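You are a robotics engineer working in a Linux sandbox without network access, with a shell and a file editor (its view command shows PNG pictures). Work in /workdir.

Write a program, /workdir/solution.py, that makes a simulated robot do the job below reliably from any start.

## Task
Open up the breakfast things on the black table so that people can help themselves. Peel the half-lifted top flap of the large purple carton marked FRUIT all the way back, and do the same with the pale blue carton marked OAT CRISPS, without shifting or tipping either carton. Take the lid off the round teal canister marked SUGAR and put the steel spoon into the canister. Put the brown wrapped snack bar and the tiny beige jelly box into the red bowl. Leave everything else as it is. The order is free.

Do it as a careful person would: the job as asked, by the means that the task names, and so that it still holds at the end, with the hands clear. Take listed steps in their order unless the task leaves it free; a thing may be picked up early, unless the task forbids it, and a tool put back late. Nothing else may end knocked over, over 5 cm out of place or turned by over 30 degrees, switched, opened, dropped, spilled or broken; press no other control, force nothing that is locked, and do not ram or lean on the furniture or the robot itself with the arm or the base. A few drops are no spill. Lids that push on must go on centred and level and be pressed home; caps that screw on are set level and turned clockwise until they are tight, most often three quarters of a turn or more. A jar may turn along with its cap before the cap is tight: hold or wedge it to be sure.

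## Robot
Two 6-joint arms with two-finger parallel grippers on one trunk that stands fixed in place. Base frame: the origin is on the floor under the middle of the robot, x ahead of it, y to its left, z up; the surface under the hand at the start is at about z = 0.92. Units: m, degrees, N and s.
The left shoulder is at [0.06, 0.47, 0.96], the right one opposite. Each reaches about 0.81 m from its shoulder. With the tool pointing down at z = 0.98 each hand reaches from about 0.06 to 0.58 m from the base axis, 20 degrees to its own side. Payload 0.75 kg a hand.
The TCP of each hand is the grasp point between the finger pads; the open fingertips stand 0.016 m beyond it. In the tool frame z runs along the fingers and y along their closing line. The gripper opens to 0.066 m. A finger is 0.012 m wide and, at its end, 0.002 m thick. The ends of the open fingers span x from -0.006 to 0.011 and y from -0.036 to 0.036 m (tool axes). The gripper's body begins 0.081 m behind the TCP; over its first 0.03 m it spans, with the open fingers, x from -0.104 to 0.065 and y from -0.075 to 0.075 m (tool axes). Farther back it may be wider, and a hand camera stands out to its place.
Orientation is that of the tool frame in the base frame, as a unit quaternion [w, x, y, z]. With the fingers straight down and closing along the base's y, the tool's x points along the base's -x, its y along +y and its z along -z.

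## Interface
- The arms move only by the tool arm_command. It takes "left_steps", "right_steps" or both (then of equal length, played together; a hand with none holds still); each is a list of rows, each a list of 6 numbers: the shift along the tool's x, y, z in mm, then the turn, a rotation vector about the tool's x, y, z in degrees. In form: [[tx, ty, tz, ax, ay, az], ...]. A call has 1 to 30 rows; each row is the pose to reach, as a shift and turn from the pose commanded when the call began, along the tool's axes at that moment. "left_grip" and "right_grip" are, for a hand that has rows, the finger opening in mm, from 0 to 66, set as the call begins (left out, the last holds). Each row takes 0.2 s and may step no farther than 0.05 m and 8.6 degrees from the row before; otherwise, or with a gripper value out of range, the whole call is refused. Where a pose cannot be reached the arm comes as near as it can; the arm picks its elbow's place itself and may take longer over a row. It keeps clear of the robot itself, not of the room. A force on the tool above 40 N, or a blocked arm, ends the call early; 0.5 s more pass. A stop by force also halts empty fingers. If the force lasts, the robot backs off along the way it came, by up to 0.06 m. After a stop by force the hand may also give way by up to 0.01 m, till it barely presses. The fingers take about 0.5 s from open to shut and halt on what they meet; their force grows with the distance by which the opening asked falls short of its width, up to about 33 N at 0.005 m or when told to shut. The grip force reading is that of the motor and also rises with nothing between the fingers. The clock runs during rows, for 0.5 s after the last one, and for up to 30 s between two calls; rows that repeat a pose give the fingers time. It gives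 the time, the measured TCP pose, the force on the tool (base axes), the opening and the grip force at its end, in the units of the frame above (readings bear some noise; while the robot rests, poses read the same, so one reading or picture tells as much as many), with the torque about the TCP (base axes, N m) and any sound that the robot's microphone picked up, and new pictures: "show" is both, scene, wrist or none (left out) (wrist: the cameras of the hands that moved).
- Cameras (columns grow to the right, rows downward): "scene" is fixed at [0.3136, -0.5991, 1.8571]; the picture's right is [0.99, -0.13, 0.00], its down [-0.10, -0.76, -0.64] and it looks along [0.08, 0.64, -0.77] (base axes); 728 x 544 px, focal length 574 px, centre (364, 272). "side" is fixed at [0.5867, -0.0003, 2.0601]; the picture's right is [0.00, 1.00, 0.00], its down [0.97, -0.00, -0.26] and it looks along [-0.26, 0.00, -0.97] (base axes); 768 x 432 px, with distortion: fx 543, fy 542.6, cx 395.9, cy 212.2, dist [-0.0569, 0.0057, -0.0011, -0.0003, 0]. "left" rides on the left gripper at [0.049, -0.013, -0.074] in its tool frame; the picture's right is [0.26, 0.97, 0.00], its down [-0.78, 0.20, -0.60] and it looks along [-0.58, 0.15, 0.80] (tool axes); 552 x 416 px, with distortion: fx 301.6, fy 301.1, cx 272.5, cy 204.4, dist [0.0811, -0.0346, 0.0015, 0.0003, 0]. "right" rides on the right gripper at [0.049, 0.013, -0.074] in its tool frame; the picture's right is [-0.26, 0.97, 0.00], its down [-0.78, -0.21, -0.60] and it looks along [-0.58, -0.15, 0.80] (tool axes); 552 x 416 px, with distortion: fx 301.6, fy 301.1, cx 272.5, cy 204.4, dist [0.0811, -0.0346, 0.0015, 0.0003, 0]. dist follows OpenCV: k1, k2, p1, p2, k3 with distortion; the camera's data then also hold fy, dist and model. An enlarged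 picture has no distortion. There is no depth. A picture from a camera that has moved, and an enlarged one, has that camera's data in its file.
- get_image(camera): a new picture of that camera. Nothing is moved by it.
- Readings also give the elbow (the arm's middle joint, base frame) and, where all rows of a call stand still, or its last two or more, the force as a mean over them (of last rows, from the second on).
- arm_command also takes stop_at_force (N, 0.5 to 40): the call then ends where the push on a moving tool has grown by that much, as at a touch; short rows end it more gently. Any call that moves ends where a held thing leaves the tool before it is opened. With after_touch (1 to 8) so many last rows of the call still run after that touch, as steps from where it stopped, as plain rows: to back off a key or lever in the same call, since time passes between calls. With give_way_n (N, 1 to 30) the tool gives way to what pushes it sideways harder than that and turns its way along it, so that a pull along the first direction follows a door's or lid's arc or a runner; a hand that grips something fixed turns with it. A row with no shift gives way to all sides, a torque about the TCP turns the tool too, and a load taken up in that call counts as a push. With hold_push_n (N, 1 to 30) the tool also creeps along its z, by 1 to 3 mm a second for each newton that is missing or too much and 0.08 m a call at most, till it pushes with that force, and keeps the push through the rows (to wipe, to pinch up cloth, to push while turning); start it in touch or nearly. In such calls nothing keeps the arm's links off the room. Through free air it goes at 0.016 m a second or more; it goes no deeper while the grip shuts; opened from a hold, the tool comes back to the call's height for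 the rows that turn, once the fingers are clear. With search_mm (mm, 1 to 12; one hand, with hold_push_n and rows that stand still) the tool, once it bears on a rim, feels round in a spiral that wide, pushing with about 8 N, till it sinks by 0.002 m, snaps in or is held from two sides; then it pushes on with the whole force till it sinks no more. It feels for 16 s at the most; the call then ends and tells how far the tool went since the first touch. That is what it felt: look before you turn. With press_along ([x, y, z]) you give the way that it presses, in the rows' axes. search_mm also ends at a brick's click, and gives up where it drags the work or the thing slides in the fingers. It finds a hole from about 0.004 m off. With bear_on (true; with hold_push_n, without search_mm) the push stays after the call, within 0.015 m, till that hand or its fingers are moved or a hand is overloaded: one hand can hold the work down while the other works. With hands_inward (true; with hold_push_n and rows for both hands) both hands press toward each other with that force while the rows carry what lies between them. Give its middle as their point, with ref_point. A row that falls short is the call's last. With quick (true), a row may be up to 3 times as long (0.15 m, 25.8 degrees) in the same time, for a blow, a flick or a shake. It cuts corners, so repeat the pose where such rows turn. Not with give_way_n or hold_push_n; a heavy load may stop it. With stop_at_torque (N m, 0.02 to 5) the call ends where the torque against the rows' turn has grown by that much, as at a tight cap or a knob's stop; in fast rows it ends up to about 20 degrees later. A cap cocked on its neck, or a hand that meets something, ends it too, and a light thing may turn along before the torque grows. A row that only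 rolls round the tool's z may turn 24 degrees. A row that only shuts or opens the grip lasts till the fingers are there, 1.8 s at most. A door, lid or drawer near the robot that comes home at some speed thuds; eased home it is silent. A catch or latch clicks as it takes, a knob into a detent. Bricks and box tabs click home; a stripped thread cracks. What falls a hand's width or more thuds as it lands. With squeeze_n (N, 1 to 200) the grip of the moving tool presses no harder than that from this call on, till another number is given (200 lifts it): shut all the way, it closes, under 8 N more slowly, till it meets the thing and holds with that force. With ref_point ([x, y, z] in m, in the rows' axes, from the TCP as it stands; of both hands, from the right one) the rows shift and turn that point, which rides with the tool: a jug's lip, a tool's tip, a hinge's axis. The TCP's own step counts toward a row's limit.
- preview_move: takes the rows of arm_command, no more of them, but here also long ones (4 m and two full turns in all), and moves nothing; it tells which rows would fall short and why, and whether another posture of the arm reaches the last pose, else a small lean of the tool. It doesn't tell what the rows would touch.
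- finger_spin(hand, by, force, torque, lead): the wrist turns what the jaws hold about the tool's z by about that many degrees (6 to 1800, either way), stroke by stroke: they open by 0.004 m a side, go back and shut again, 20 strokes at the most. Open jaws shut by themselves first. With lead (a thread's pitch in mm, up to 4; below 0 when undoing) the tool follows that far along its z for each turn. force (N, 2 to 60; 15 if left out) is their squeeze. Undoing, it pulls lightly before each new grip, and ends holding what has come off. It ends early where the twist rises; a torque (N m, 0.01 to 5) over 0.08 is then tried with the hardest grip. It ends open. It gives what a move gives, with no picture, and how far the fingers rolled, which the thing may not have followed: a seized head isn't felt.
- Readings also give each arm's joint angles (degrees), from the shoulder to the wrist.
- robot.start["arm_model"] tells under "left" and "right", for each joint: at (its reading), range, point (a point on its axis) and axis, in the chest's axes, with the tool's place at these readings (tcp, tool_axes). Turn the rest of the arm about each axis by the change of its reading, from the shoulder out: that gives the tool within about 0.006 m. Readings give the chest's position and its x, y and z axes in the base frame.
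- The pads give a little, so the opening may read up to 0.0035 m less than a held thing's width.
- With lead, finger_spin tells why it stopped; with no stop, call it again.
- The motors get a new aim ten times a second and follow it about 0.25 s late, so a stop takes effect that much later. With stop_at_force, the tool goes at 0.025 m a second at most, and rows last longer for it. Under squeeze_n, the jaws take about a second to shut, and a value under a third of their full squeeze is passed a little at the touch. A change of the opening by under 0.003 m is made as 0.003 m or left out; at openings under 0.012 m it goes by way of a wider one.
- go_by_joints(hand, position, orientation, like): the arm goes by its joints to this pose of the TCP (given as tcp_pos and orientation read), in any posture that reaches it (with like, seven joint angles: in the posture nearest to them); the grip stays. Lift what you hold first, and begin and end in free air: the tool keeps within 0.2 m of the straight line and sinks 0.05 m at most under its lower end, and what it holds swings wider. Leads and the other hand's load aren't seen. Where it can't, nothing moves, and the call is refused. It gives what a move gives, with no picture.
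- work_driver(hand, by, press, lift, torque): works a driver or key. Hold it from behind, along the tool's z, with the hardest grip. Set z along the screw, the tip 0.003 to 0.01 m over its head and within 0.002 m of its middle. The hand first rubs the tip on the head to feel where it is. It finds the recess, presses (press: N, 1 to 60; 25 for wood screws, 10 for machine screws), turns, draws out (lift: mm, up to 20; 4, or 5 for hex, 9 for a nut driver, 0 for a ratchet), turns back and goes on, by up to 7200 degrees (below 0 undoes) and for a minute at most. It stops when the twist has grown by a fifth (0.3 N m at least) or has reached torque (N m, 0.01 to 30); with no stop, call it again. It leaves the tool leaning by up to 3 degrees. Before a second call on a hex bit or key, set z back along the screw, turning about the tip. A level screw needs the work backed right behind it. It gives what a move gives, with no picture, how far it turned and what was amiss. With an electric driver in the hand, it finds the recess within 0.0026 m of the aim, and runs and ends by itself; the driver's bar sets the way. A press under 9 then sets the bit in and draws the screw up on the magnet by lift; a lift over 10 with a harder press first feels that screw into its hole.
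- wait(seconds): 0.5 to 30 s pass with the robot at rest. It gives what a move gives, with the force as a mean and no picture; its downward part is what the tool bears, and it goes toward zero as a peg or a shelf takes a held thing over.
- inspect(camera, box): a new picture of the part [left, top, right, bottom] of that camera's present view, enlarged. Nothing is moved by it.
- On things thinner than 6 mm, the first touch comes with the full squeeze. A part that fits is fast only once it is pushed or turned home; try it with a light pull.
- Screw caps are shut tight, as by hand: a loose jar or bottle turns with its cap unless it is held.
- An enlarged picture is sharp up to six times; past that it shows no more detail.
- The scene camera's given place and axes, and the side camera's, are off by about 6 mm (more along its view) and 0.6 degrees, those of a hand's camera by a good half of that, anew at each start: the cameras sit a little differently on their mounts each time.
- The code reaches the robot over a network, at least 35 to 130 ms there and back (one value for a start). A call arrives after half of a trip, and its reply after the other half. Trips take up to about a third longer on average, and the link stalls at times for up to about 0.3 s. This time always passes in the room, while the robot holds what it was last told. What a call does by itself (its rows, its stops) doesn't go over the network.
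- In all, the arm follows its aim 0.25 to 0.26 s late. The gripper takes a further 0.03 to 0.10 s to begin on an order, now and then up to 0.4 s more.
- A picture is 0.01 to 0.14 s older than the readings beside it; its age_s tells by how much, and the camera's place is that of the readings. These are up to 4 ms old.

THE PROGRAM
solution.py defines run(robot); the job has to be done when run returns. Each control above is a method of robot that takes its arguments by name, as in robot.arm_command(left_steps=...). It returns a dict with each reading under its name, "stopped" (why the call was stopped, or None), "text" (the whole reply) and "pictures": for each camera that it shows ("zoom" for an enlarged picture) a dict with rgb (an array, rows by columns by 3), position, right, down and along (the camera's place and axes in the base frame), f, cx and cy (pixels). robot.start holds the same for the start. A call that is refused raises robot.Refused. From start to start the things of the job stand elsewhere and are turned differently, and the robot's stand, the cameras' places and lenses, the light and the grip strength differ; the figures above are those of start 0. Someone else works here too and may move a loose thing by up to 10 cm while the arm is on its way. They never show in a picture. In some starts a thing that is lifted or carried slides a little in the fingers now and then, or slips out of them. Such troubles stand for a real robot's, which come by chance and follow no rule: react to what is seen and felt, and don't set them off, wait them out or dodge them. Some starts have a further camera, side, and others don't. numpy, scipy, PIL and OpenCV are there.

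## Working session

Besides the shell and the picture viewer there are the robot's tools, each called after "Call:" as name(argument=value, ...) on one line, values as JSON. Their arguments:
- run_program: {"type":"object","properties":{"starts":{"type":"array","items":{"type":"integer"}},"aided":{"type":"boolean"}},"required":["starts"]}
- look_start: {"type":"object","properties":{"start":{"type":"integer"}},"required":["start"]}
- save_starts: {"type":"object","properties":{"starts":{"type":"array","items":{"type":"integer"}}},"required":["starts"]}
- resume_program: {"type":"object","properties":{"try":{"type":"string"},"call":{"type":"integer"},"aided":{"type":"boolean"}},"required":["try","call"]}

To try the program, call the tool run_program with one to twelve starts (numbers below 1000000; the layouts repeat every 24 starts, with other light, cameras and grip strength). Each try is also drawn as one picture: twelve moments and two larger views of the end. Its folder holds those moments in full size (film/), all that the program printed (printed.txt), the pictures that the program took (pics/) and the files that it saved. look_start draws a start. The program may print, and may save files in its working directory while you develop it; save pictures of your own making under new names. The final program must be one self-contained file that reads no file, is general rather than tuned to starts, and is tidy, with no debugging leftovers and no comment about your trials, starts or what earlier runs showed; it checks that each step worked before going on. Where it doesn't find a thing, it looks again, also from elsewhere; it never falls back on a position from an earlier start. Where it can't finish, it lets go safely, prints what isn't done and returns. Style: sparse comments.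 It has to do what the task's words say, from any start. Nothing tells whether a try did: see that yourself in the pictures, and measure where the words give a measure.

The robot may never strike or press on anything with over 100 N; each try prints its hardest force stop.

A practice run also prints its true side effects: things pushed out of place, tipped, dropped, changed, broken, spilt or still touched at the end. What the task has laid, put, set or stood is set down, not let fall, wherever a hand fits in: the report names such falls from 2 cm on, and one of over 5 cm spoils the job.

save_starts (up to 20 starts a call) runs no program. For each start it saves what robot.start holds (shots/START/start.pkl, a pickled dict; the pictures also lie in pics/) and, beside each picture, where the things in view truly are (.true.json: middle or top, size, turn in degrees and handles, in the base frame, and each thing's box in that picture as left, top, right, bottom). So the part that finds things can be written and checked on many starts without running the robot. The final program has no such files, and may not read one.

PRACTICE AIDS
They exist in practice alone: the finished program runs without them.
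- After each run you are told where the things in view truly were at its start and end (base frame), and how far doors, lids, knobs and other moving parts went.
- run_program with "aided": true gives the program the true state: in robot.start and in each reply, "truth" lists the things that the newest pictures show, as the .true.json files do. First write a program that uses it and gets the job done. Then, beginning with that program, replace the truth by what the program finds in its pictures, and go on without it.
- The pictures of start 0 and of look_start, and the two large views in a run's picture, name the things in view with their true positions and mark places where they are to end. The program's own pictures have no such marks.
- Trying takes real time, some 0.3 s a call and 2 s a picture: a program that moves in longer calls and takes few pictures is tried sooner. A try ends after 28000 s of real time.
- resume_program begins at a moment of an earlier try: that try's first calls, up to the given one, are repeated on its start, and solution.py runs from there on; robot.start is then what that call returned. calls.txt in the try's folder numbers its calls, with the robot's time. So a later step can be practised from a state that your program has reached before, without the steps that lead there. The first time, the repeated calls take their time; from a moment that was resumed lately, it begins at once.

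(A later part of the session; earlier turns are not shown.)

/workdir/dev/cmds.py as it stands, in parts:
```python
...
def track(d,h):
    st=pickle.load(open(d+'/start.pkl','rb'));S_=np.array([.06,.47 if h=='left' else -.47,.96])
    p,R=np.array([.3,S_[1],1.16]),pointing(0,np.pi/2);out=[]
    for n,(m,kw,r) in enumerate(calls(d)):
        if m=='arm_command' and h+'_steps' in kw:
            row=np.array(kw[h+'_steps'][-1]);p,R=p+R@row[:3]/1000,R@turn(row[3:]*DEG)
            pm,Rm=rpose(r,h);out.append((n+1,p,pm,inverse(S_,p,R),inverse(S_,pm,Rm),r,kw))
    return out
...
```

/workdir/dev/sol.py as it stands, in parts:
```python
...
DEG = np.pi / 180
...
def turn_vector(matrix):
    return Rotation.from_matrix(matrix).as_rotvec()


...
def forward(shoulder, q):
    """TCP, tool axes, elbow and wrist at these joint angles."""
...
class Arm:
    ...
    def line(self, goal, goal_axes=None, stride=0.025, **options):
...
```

Call:
run_program(starts=[48], aided=true)

```text
start 48: the program ran to its end; ended at 193 s after 194 calls; force stops 0; side effects: pastry box flap was not taken as far as it goes; oat box flap was not taken as far as it goes; picture: runs/013_start48/film.png
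truly, at the start (base frame, m): pastry box flap middle [0.552, 0.208, 1.13], turned to 39.6 degrees (shut 0.0, open 170.0); oat cereal box flap middle [0.552, -0.042, 1.135], turned to 39.8 degrees (shut 0.0, open 170.0); canister middle [0.386, 0.162, 0.987], turned 76.0 degrees; spoon middle [0.343, 0.324, 0.929], turned 164.0 degrees; snack bar middle [0.341, -0.225, 0.931], turned 60.0 degrees; bowl middle [0.364, -0.055, 0.946], turned 172.0 degrees; jelly box middle [0.565, -0.3, 0.945], turned -176.0 degrees; lid middle [0.386, 0.162, 1.063], turned 76.0 degrees; sponge middle [0.57, -0.495, 0.936]; pastry pack middle [0.539, 0.262, 0.994], turned -90.0 degrees; raisin box middle [0.347, -0.788, 0.987], turned 0.0 degrees; pastry pack middle [0.561, 0.262, 0.994], turned -90.0 degrees; camera power brick middle [0.595, 0.385, 0.935], turned -90.0 degrees; pastry box middle [0.55, 0.208, 1.015], turned -90.0 degrees; shortbread box middle [0.583, -0.675, 0.957], turned -87.0 degrees; can of soup middle [0.478, -0.79, 0.975], turned -70.0 degrees
truly, at the end (base frame, m): pastry box flap middle [0.552, 0.208, 1.13], turned to 39.6 degrees (shut 0.0, open 170.0); oat cereal box flap middle [0.552, -0.042, 1.135], turned to 39.8 degrees (shut 0.0, open 170.0); canister middle [0.386, 0.162, 0.987], turned 76.0 degrees; spoon middle [0.343, 0.324, 0.929], turned 164.0 degrees; snack bar middle [0.341, -0.225, 0.931], turned 60.0 degrees; bowl middle [0.364, -0.055, 0.946], turned 172.0 degrees; jelly box middle [0.565, -0.3, 0.945], turned -176.0 degrees; lid middle [0.386, 0.162, 1.063], turned 76.0 degrees; sponge middle [0.57, -0.495, 0.936]; pastry pack middle [0.539, 0.262, 0.994], turned -90.0 degrees; pastry pack middle [0.561, 0.262, 0.994], turned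 -90.0 degrees; camera power brick middle [0.595, 0.385, 0.935], turned -90.0 degrees; pastry box middle [0.55, 0.208, 1.015], turned -90.0 degrees; oat cereal box middle [0.55, -0.042, 1.019], turned -90.0 degrees; camera mains cord middle [0.416, 0.474, 0.761]; right table drawer middle [0.425, -0.58, 0.781], slid to 0.0 (shut 0.0, open 0.33)
truly, parts that move: pastry box flap turns from 0 (shut) to 170 (open) degrees: 39.6 at the start, 39.6 to 39.6 on the way, 39.6 at the end; oat cereal box flap turns from 0 (shut) to 170 (open) degrees: 39.8 at the start, 39.8 to 39.8 on the way, 39.8 at the end; right table drawer slides from 0 (shut) to 330 (open) mm: 0 at the start, 0 to 0 on the way, 0 at the end
```

```bash
cd /workdir && rm view/m.png; python3 dev/cmds.py runs/013_start48 right 1 98
```

```text
(no output)
```

View /workdir/view/m.png

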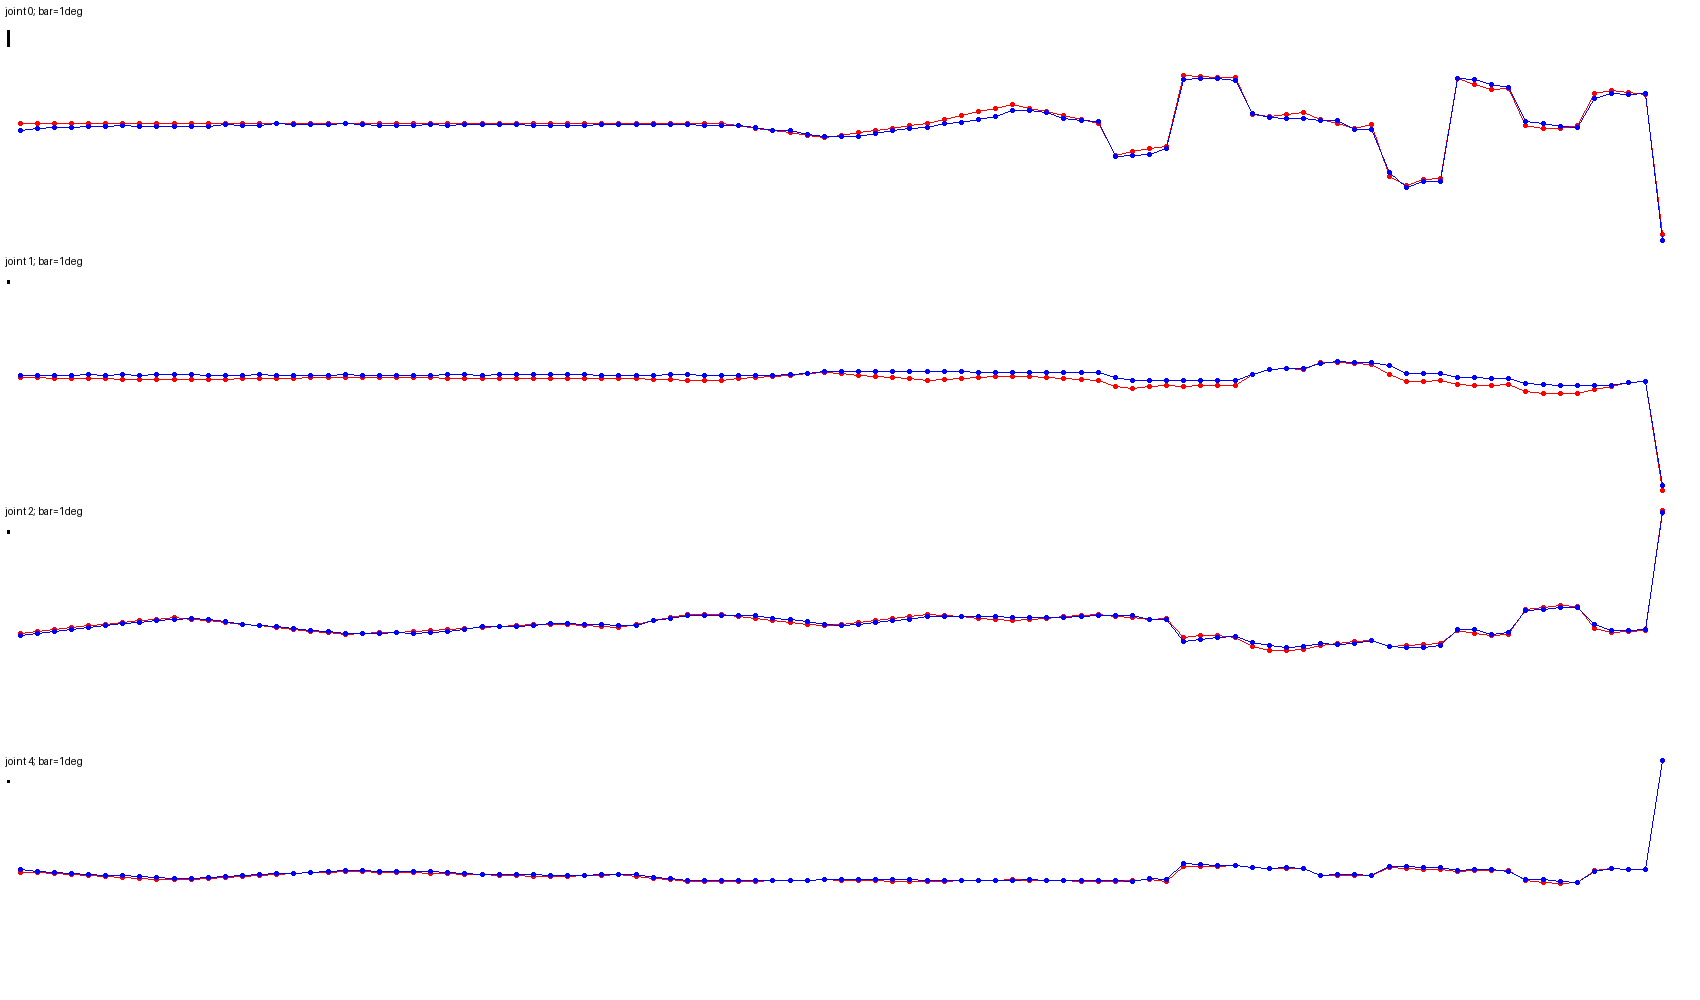

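```bash
cd /workdir && cat > dev/t.py <<'EOF'
from cmds import *
T=track('runs/013_start48','right')
for i in list(range(40,98))+list(range(163,180)):
    n,p,pm,qc,qm,r,kw=T[i];_,p0,pm0,qc0,qm0,_,_=T[i-1]
    f=lambda v,d=1:' '.join(f'%5.{d}f'%x for x in v)
    k=[0,1,2,4]
    if i>=47: print(n,'dc',f((p-p0)*1000),'| dm',f((pm-pm0)*1000),'| dqc',f((qc-qc0)[k]/DEG,2),'| dqm',f((qm-qm0)[k]/DEG,2),'| lag',f((qm-qc)[k]/DEG,2))
EOF
python3 dev/t.py | cut -c1-150 | sed -n '1,52p'
```

```text
48 dc   2.0   0.0   0.0 | dm   2.2  -0.6   0.1 | dqc -0.14  0.39 -0.57  0.15 | dqm -0.22  0.35 -0.54  0.13 | lag  0.05  0.11  0.75 -0.05
49 dc   2.0   0.0   0.0 | dm   2.8   0.5   0.3 | dqc -0.14  0.39 -0.58  0.15 | dqm -0.14  0.61 -0.97  0.31 | lag  0.05  0.34  0.36  0.11
50 dc  -2.0  -0.0  -0.0 | dm   0.1   0.0   0.2 | dqc  0.14 -0.39  0.58 -0.15 | dqm -0.01  0.03 -0.08  0.05 | lag -0.10  0.75 -0.29  0.31
51 dc  -2.0  -0.0  -0.0 | dm   0.0  -0.3  -1.6 | dqc  0.14 -0.39  0.57 -0.15 | dqm  0.03  0.03  0.15  0.06 | lag -0.21  1.17 -0.71  0.52
52 dc  -2.0  -0.0  -0.0 | dm  -1.0   0.6  -5.8 | dqc  0.14 -0.38  0.57 -0.15 | dqm  0.15  0.03  0.70 -0.02 | lag -0.20  1.58 -0.58  0.65
53 dc  -2.0  -0.0  -0.0 | dm  -0.9   1.2  -4.8 | dqc  0.14 -0.38  0.57 -0.15 | dqm  0.21  0.06  0.60 -0.15 | lag -0.13  2.02 -0.55  0.64
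54 dc  -2.0  -0.0  -0.1 | dm  -1.0   0.5  -1.5 | dqc  0.14 -0.38  0.56 -0.14 | dqm  0.11 -0.07  0.26  0.04 | lag -0.16  2.34 -0.85  0.82
55 dc  -2.0  -0.0  -0.1 | dm  -1.1  -0.4  -4.4 | dqc  0.14 -0.38  0.56 -0.14 | dqm  0.03 -0.17  0.88 -0.29 | lag -0.28  2.54 -0.53  0.68
56 dc  -0.0   2.0   0.1 | dm  -1.1   2.1   0.3 | dqc  0.22  0.24 -0.36  0.17 | dqm  0.27 -0.01  0.03 -0.09 | lag -0.24  2.28 -0.14  0.42
57 dc  -0.0   2.0   0.1 | dm  -0.2   0.1   0.4 | dqc  0.22  0.25 -0.37  0.17 | dqm  0.03 -0.02 -0.05  0.07 | lag -0.44  2.02  0.17  0.32
58 dc  -0.0   2.0   0.1 | dm  -0.8   1.2   1.0 | dqc  0.22  0.25 -0.37  0.18 | dqm  0.18 -0.04 -0.05  0.01 | lag -0.48  1.73  0.49  0.15
59 dc  -0.0   2.0   0.1 | dm  -0.8   1.5   1.4 | dqc  0.22  0.25 -0.38  0.18 | dqm  0.22 -0.01 -0.15  0.05 | lag -0.48  1.46  0.72  0.02
60 dc  -0.0   2.0   0.1 | dm  -1.3   2.3   0.6 | dqc  0.22  0.26 -0.38  0.18 | dqm  0.33 -0.02 -0.01 -0.04 | lag -0.37  1.19  1.09 -0.19
61 dc   0.0  -2.0  -0.0 | dm  -0.1   0.1   0.5 | dqc -0.22 -0.25  0.38 -0.18 | dqm  0.02  0.01 -0.11  0.10 | lag -0.13  1.45  0.61  0.08
62 dc   0.0  -2.0  -0.0 | dm   0.5  -0.9   0.1 | dqc -0.22 -0.25  0.37 -0.17 | dqm -0.13 -0.02  0.01 -0.02 | lag -0.04  1.68  0.24  0.23
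63 dc   0.0  -2.0  -0.0 | dm   1.3  -2.4   0.0 | dqc -0.22 -0.25  0.37 -0.17 | dqm -0.35 -0.05  0.08 -0.11 | lag -0.17  1.88 -0.05  0.29
64 dc   0.0  -2.0  -0.0 | dm   0.4  -0.8  -1.6 | dqc -0.22 -0.25  0.36 -0.17 | dqm -0.09  0.05  0.11  0.05 | lag -0.04  2.17 -0.30  0.51
65 dc   0.0  -2.0  -0.0 | dm  -0.3  -0.5  -1.6 | dqc -0.22 -0.24  0.36 -0.17 | dqm -0.07 -0.08  0.32 -0.09 | lag  0.12  2.34 -0.35  0.59
66 dc  -0.1 -16.2  24.4 | dm   2.8 -15.9  17.6 | dqc -1.91 -2.07 -0.53  0.03 | dqm -2.05 -1.65 -0.11 -0.27 | lag -0.03  2.76  0.08  0.29
67 dc  -2.3   0.1   7.1 | dm  -2.6  -1.1   7.9 | dqc  0.23 -0.41 -0.45  0.32 | dqm  0.04 -0.78  0.08 -0.14 | lag -0.21  2.39  0.61 -0.16
68 dc   0.6   1.4  -0.6 | dm   0.0  -1.4   5.1 | dqc  0.18  0.38 -0.56  0.46 | dqm  0.04  0.06 -1.05  1.05 | lag -0.36  2.07  0.12  0.43
69 dc   0.8   2.9  -5.7 | dm  -1.1   2.7   0.7 | dqc  0.14  0.33  0.48 -0.59 | dqm  0.38 -0.02  0.06 -0.25 | lag -0.12  1.72 -0.31  0.76
70 dc -24.2  21.0  28.2 | dm -23.9  21.5  33.0 | dqc  4.14 -0.08 -5.76  7.07 | dqm  4.07  0.00 -6.64  7.56 | lag -0.19  1.81 -1.19  1.26
71 dc   0.9   0.4  -4.6 | dm   0.5   1.2  -3.1 | dqc -0.01  0.08  0.63 -0.42 | dqm  0.05  0.04  0.56 -0.58 | lag -0.13  1.77 -1.26  1.09
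72 dc   0.3  -0.8  -1.5 | dm   0.3   0.4  -3.8 | dqc -0.07  0.02  0.11  0.16 | dqm -0.04 -0.06  0.75 -0.56 | lag -0.10  1.69 -0.62  0.38
73 dc  -0.1  -1.3   2.3 | dm   0.6  -1.1  -1.3 | dqc -0.03  0.07 -0.63  0.71 | dqm -0.09 -0.00  0.18 -0.01 | lag -0.16  1.61  0.19 -0.34
74 dc  23.2  -3.3 -10.8 | dm  15.9  -7.1  -2.8 | dqc -2.14  3.37 -2.74 -1.11 | dqm -1.94  1.78 -1.83 -0.75 | lag  0.05  0.02  1.10  0.02
75 dc   7.2   3.7  -8.2 | dm   6.9   2.7  -8.7 | dqc -0.15  1.64 -1.04 -0.28 | dqm -0.26  1.50 -0.81 -0.30 | lag -0.07 -0.12  1.33  0.00
76 dc   0.2   0.9   0.4 | dm   1.0   0.4   0.8 | dqc  0.11  0.11 -0.17 -0.02 | dqm -0.03  0.23 -0.42  0.05 | lag -0.21 -0.00  1.08  0.08
77 dc  -0.8   0.5  -0.5 | dm   0.1   0.0   0.2 | dqc  0.14 -0.12  0.26 -0.08 | dqm -0.03 -0.03  0.05 -0.12 | lag -0.38  0.09  0.87  0.03
78 dc  12.6   4.2 -22.1 | dm  11.6   4.8 -17.1 | dqc -0.40  1.94  1.34 -3.15 | dqm -0.10  1.81  0.96 -3.17 | lag -0.08 -0.04  0.49  0.01
79 dc   0.6  -0.8  -5.2 | dm   1.0   1.0  -3.6 | dqc -0.28  0.10  0.46 -0.02 | dqm -0.01  0.40 -0.18  0.18 | lag  0.18  0.27 -0.15  0.21
80 dc  -0.4  -1.9  -1.6 | dm   0.4  -2.3  -1.9 | dqc -0.27 -0.30  0.63 -0.20 | dqm -0.53 -0.15  0.35 -0.02 | lag -0.07  0.41 -0.43  0.39
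81 dc  -0.8   0.4   0.3 | dm   0.6  -0.3  -5.6 | dqc  0.26 -0.15  0.29 -0.19 | dqm  0.04  0.03  0.88 -0.53 | lag -0.30  0.60  0.16  0.04
82 dc  -4.9 -30.9  34.6 | dm   1.6 -23.9  12.5 | dqc -3.06 -3.26 -1.61  3.78 | dqm -2.52 -0.99 -1.94  4.24 | lag  0.24  2.86 -0.16  0.51
83 dc  -7.0  -7.4  22.0 | dm  -6.7  -9.1  26.3 | dqc -0.57 -2.22  0.25 -0.41 | dqm -0.90 -2.47 -0.09 -0.05 | lag -0.09  2.61 -0.50  0.87
84 dc   0.8   2.6  -3.7 | dm   0.7   0.3   2.0 | dqc  0.40  0.28  0.26 -0.32 | dqm  0.35  0.00 -0.02 -0.44 | lag -0.14  2.33 -0.78  0.74
85 dc   0.1   2.3  -5.8 | dm  -0.8   1.8  -4.2 | dqc  0.04  0.28  0.28  0.12 | dqm  0.01  0.03  0.49 -0.09 | lag -0.16  2.08 -0.57  0.53
86 dc -26.6  33.5  -9.2 | dm -27.4  35.7 -15.0 | dqc  5.88 -1.46  3.79 -0.90 | dqm  6.04 -1.38  4.61 -1.29 | lag  0.00  2.16  0.24  0.15
87 dc   0.7  -2.3   5.8 | dm  -1.1   0.0  -0.5 | dqc -0.34 -0.06 -0.84  0.39 | dqm -0.06 -0.05 -0.08  0.43 | lag  0.29  2.17  1.00  0.18
88 dc   1.7  -2.4   6.4 | dm   1.3  -2.2  10.4 | dqc -0.28 -0.01 -0.76 -0.03 | dqm -0.30 -0.10 -1.28  0.23 | lag  0.27  2.09  0.48  0.45
89 dc   0.8   0.2  -4.0 | dm   1.6  -0.8   0.1 | dqc  0.03  0.09  0.51 -0.26 | dqm -0.20 -0.12  0.50 -0.97 | lag  0.04  1.88  0.47 -0.25
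90 dc   4.7 -16.2 -24.9 | dm   5.3 -15.8 -25.8 | dqc -2.17 -1.99  7.18 -4.70 | dqm -1.96 -1.43  6.40 -4.03 | lag  0.25  2.44 -0.31  0.41
91 dc  -1.3  -1.0   1.1 | dm  -1.0  -1.5   1.1 | dqc -0.16 -0.52  0.71 -0.63 | dqm -0.14 -0.34  0.27  0.01 | lag  0.27  2.62 -0.75  1.05
92 dc  -0.3   0.5   0.0 | dm  -0.3   0.5   0.0 | dqc -0.02 -0.18  0.44 -0.64 | dqm -0.18 -0.26  0.60 -0.92 | lag  0.11  2.53 -0.59  0.78
93 dc  -0.0   0.0   0.0 | dm   0.3  -0.7  -0.2 | dqc  0.16  0.07 -0.15  0.27 | dqm -0.02 -0.05  0.14 -0.13 | lag -0.07  2.41 -0.29  0.38
94 dc  -8.3  10.1  24.9 | dm  -9.6   7.0  27.2 | dqc  1.92  1.04 -6.40  5.84 | dqm  1.67  0.04 -5.12  5.05 | lag -0.32  1.41  0.99 -0.42
95 dc   2.3   3.7  -2.1 | dm  -2.5   1.1  11.0 | dqc  0.17  1.06 -1.40  0.83 | dqm  0.31 -0.07 -1.70  1.17 | lag -0.18  0.28  0.69 -0.08
96 dc   4.9   2.7 -13.1 | dm   3.7   2.7  -7.6 | dqc -0.14  1.12  0.31 -0.35 | dqm -0.04  0.85  0.02 -0.45 | lag -0.08  0.01  0.40 -0.18
97 dc   1.1  -0.1  -5.6 | dm   0.8   0.4  -6.0 | dqc -0.10  0.26  0.32  0.09 | dqm  0.01  0.28  0.37  0.07 | lag  0.03  0.03  0.45 -0.20
98 dc -263.6 -188.4 -86.7 | dm -257.6 -187.3 -86.9 | dqc -8.25 -33.01 35.37 51.23 | dqm -8.60 -31.53 34.21 51.36 | lag -0.32  1.51 -0.71 -0.06
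164 dc   2.9   1.2   3.5 | dm   0.4   0.1   7.3 | dqc -0.15  0.79 -1.39  0.66 | dqm -0.01  0.02 -1.42  0.78 | lag  0.19 -0.39  1.18 -0.45
```

```bash
cd /workdir && cat > dev/t.py <<'EOF'
from cmds import *
T=track('runs/013_start48','right');S_=np.array([.06,-.47,.96])
def jac(q):
    p,R=forward(S_,q)[:2];J=[]
    for d in np.eye(6)*1e-5:
        p1,R1=forward(S_,q+d)[:2];J.append(np.r_[p1-p,turn_vector(R1@R.T)]/1e-5)
    return np.array(J).T
tau=np.array([jac(t[4]).T@np.r_[t[5]['right_force'],t[5]['right_torque']] for t in T]);lag=np.array([t[4]-t[3] for t in T])/DEG
dq=np.diff([t[4] for t in T],axis=0,prepend=[T[0][4]])/DEG
from PIL import Image,ImageDraw
im=Image.new('RGB',(1500,900),'white');D=ImageDraw.Draw(im)
for j in range(6):
    ox,oy=250+500*(j%3),225+450*(j//3);sx=200/abs(lag[:,j]).max();sy=200/abs(tau[:,j]).max()
    D.line([(ox-220,oy),(ox+220,oy)],fill='gray');D.line([(ox,oy-210),(ox,oy+210)],fill='gray');D.text((ox-220,oy-215),'joint %d lag max %.2f tau max %.2f'%(j,abs(lag[:,j]).max(),abs(tau[:,j]).max()),fill='black')
    for i in range(len(T)):
        x,y=ox+lag[i,j]*sx,oy-tau[i,j]*sy;col='red' if dq[i,j]>.15 else 'blue' if dq[i,j]<-.15 else 'gray'
        (D.ellipse if i<97 else D.rectangle)([x-3,y-3,x+3,y+3],**({'fill':col} if i<97 else {'outline':col}))
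im.save('view/m.png');print(T[70][5]['text'])
EOF
python3 dev/t.py
```

```text
time_s: 71.2
left_tcp_pos: [0.3002, 0.4706, 1.1578]
left_orientation: [-0.006, -0.001, 1.0, -0.001]
left_force: [-0.2, 0.2, -0.1]
left_torque: [0.02, -0.03, 0.0]
left_opening: 0.066
left_grasp_force: 0.1
left_joint angles: [-0.3, -19.1, 0.0, 90.8, 0.1, 109.1, -0.2]
left_elbow: [0.018, 0.47, 1.2629]
right_tcp_pos: [0.5604, -0.1566, 1.218]
right_orientation: [0.277, 0.477, 0.722, 0.419]
right_force: [7.3, 6.6, 7.3]
right_torque: [-0.25, 0.26, -0.12]
right_opening: 0.066
right_grasp_force: 0.1
right_joint angles: [35.7, 14.1, 0.0, 60.4, -15.0, 46.8, 106.7]
right_elbow: [0.166, -0.3942, 1.2361]
right joints allow a turn about the tool's z of: [60.0, -280.0]
chest position: [-0.0001, -0.0001, 0.9601]
chest axes: [[1.0, 0.0, 0.0], [0.0, 1.0, 0.0], [0.0, 0.0, 1.0]]
```

View /workdir/view/m.png

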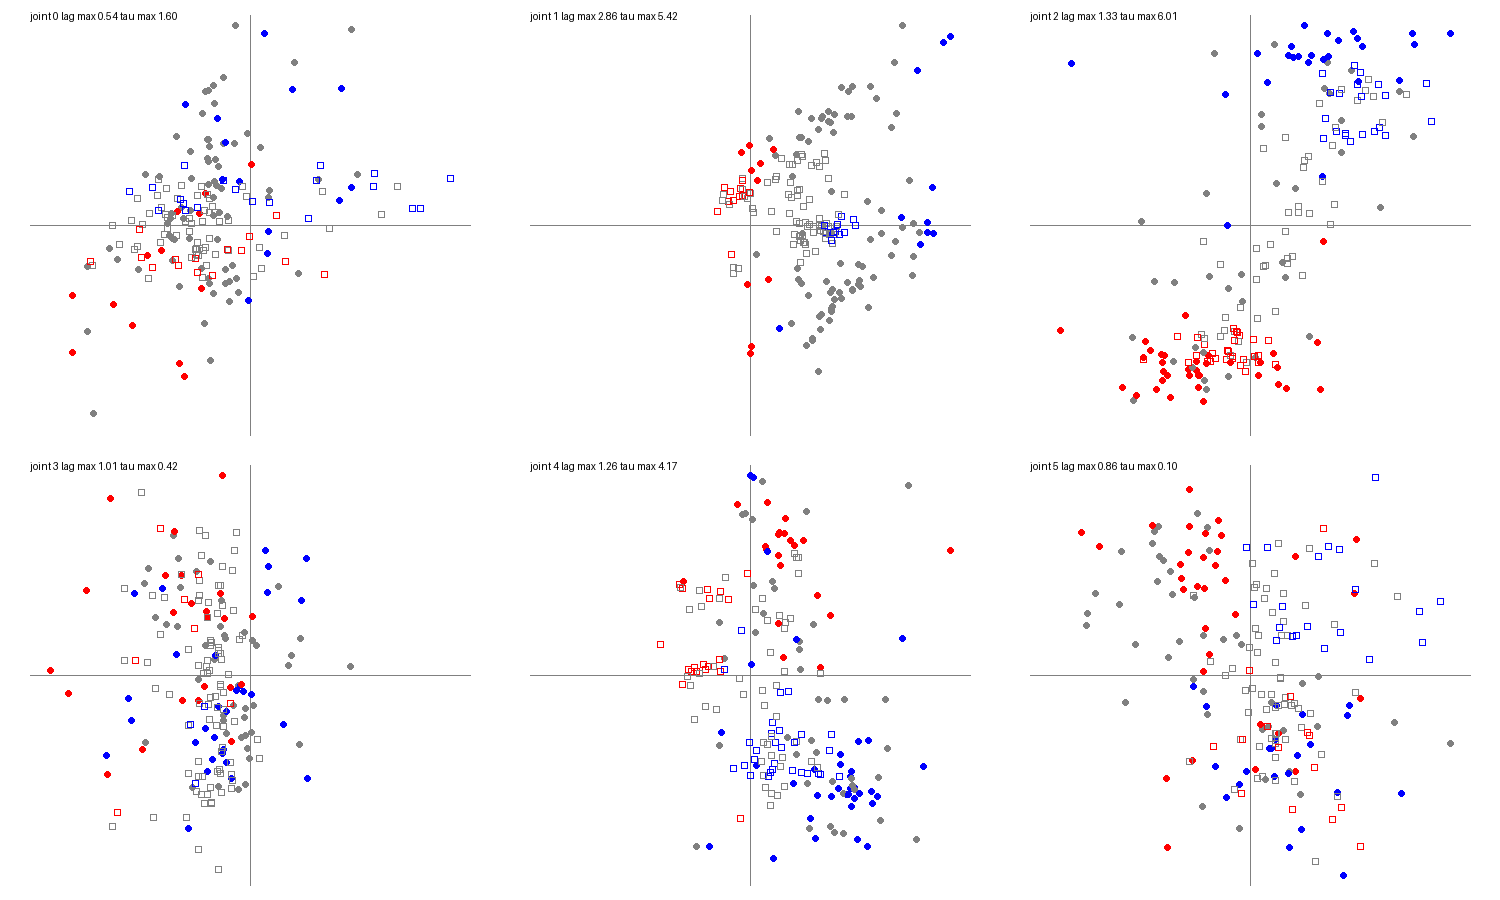

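```bash
cd /workdir && cat > dev/t.py <<'EOF'
from cmds import *
T=track('runs/013_start48','right')
f=lambda v,d=1:' '.join(f'%.{d}f'%x for x in v)
for a,b in((1,45),(98,164)):
    I=range(a,b)
    for k,nm in((0,'x'),(2,'z')):
        print('dc'+nm,f([(T[i][1]-T[i-1][1])[k]*1000 for i in I],0));print('dm'+nm,f([(T[i][2]-T[i-1][2])[k]*1000 for i in I]))
    for j in(1,2): print('lag',j,f([(T[i][4]-T[i][3])[j]/DEG for i in I]))
print([np.round(np.array(T[i][6]['right_steps'][-1][:3]),1).tolist() for i in range(162,194)])
EOF
python3 dev/t.py
```

```text
dcx 0 0 0 0 0 0 0 0 0 0 -0 -0 -0 -0 -0 -0 -0 -0 -0 -0 0 0 0 0 0 0 0 0 0 0 0 0 -0 -0 -0 -0 0 0 0 0 0 0 2 2
dmx 0.6 0.4 0.3 0.2 0.2 0.0 0.4 0.1 0.2 0.1 -0.1 -0.3 -0.6 0.0 -0.3 -0.6 -0.3 -0.1 -0.5 -0.1 -0.1 0.1 0.0 0.2 0.4 0.3 0.1 0.0 0.2 0.0 0.2 0.1 0.0 -0.1 -0.3 0.1 0.2 0.4 0.6 0.5 -0.1 0.0 0.1 0.6
dcz -2 -2 -2 -2 -2 -2 -2 -2 -2 -2 2 2 2 2 2 2 2 2 2 2 -1 -1 -1 -1 -1 -1 -1 -1 -1 -1 -1 -1 1 1 1 1 -4 -4 -4 -4 0 0 0 0
dmz 1.2 -2.5 -2.9 -4.0 -5.2 -2.7 -2.5 -2.8 -2.9 -2.6 0.0 0.0 4.2 5.1 0.5 3.2 3.3 2.4 2.5 1.3 1.6 0.1 -0.2 0.1 0.0 -3.2 -3.0 -4.6 -0.7 -1.0 -1.2 -2.7 0.0 0.2 2.4 1.0 0.5 -8.8 -3.2 -4.4 -0.2 -0.1 0.0 1.9
lag 1 0.7 0.8 0.9 1.0 1.1 1.1 1.3 1.3 1.4 1.5 1.4 1.3 1.2 1.1 1.1 1.0 0.9 0.8 0.7 0.7 0.7 0.7 0.7 0.8 0.9 1.0 1.0 1.0 1.1 1.2 1.2 1.2 1.2 1.1 1.0 1.0 1.2 1.3 1.5 1.6 1.6 1.6 1.2 0.7
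lag 2 -0.7 -0.7 -0.7 -0.6 -0.4 -0.3 -0.4 -0.3 -0.4 -0.4 0.1 0.5 0.4 0.0 0.3 0.3 0.3 0.3 0.4 0.5 0.2 -0.1 -0.3 -0.6 -0.8 -0.6 -0.3 0.2 0.0 -0.1 -0.1 0.1 0.3 0.5 0.5 0.5 -0.5 0.1 -0.3 -0.4 -0.4 -0.4 0.2 0.7
dcx 0 0 0 0 0 0 0 0 0 0 -0 -0 -0 -0 -0 -0 -0 -0 -0 -0 0 0 0 0 0 0 0 0 0 0 0 0 -0 -0 -0 -0 0 0 0 0 0 -0 2 2 2 2 2 2 -2 -2 -2 -2 -2 -2 -0 -0 -0 -0 -0 0 0 0 0 0 -0 3
dmx -2.2 -0.7 0.1 -0.9 0.3 0.4 -0.7 0.9 -0.6 0.5 -0.1 -0.7 -0.1 -0.1 -0.2 -0.4 -0.7 -0.2 0.0 -0.2 0.2 0.1 0.2 0.1 -0.1 0.0 0.3 0.0 0.5 -0.1 0.3 0.1 0.0 -0.2 -0.3 -0.4 0.5 -0.1 -0.3 0.4 0.0 -0.1 0.8 0.4 0.8 2.0 1.1 2.2 0.3 -0.3 -0.9 -1.4 -1.1 -2.1 -0.9 -1.1 -0.4 -0.6 -0.6 0.3 0.7 1.1 0.9 0.3 -2.4 0.4
dcz -2 -2 -2 -2 -2 -2 -2 -2 -2 -2 2 2 2 2 2 2 2 2 2 2 -1 -1 -1 -1 -1 -1 -1 -1 -1 -1 -1 -1 1 1 1 1 -4 -4 -4 -4 0 0 0 0 0 0 0 0 -0 -0 -0 -0 -0 -0 0 0 0 0 0 -0 -0 -0 -0 -0 47 4
dmz -3.5 -0.9 -2.3 -3.1 -2.3 -2.0 -1.8 -0.9 -2.3 -2.6 0.0 0.8 1.6 3.3 1.4 2.2 2.7 1.0 3.1 1.8 0.2 0.2 0.0 -1.0 -0.2 -1.3 -0.9 -0.9 -0.8 -1.3 -1.7 -0.1 -0.1 0.1 0.1 0.6 0.1 -4.4 -5.0 -4.6 -0.1 -0.2 0.1 0.1 1.4 0.6 -0.2 0.0 0.3 0.1 -0.5 -1.5 -0.7 0.0 -0.3 -0.2 0.1 0.2 0.7 0.3 0.0 0.2 -0.3 -0.7 43.2 7.3
lag 1 1.3 1.2 1.2 1.0 1.1 1.1 1.1 1.2 1.1 1.2 1.1 1.1 1.1 1.0 1.0 0.9 0.8 0.7 0.6 0.6 0.6 0.7 0.7 0.6 0.7 0.7 0.7 0.7 0.8 0.8 0.8 0.8 0.8 0.8 0.7 0.7 0.8 0.9 1.0 1.0 1.0 1.0 0.6 0.2 -0.1 -0.2 -0.4 -0.3 0.0 0.4 0.7 1.1 1.3 1.3 1.1 0.9 0.7 0.6 0.4 0.6 0.7 0.9 1.0 1.2 0.4 -0.4
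lag 2 -0.3 -0.4 -0.4 0.1 0.0 0.1 -0.0 -0.3 -0.1 -0.1 0.3 0.6 0.7 0.5 0.6 0.7 0.6 0.9 0.7 0.8 0.6 0.3 0.1 0.1 -0.1 -0.1 -0.1 -0.1 -0.2 -0.1 0.0 -0.2 0.0 0.2 0.5 0.5 -0.3 -0.4 -0.2 -0.2 -0.1 -0.1 0.3 0.5 0.6 0.5 0.8 0.7 0.4 0.0 -0.2 -0.3 -0.3 -0.2 -0.0 0.2 0.3 0.4 0.5 0.2 0.1 -0.1 -0.2 -0.1 1.2 1.2
[[-3.3, -3.4, -46.6], [-3.3, 1.0, -3.2], [-2.2, 0.8, 4.1], [-0.1, 0.0, 0.6], [-14.4, 10.0, 16.2], [0.0, -1.4, 1.6], [0.6, -1.0, 0.8], [0.7, -0.6, 0.5], [15.2, -10.4, 18.8], [2.4, -1.2, -5.5], [0.6, 1.2, -0.8], [-0.3, 1.5, 0.2], [-3.2, 5.7, -6.3], [-2.4, 0.8, 3.4], [-0.8, -1.7, -0.1], [0.0, 0.2, -0.0], [6.0, 16.5, -25.2], [-0.3, 1.0, -0.6], [-0.2, -0.2, 0.5], [-0.1, -0.1, 0.6], [8.4, -13.0, 24.3], [2.6, -2.6, -2.7], [0.2, -0.6, -1.0], [0.2, 0.1, -0.9], [-8.5, -10.0, -3.1], [-2.4, 1.9, 0.5], [-1.4, 0.9, 3.2], [-0.3, 0.1, 1.3], [-11.8, -5.6, -8.9], [1.0, -0.0, 0.3], [1.1, -0.0, 0.5], [1.1, -0.3, 0.5]]
```

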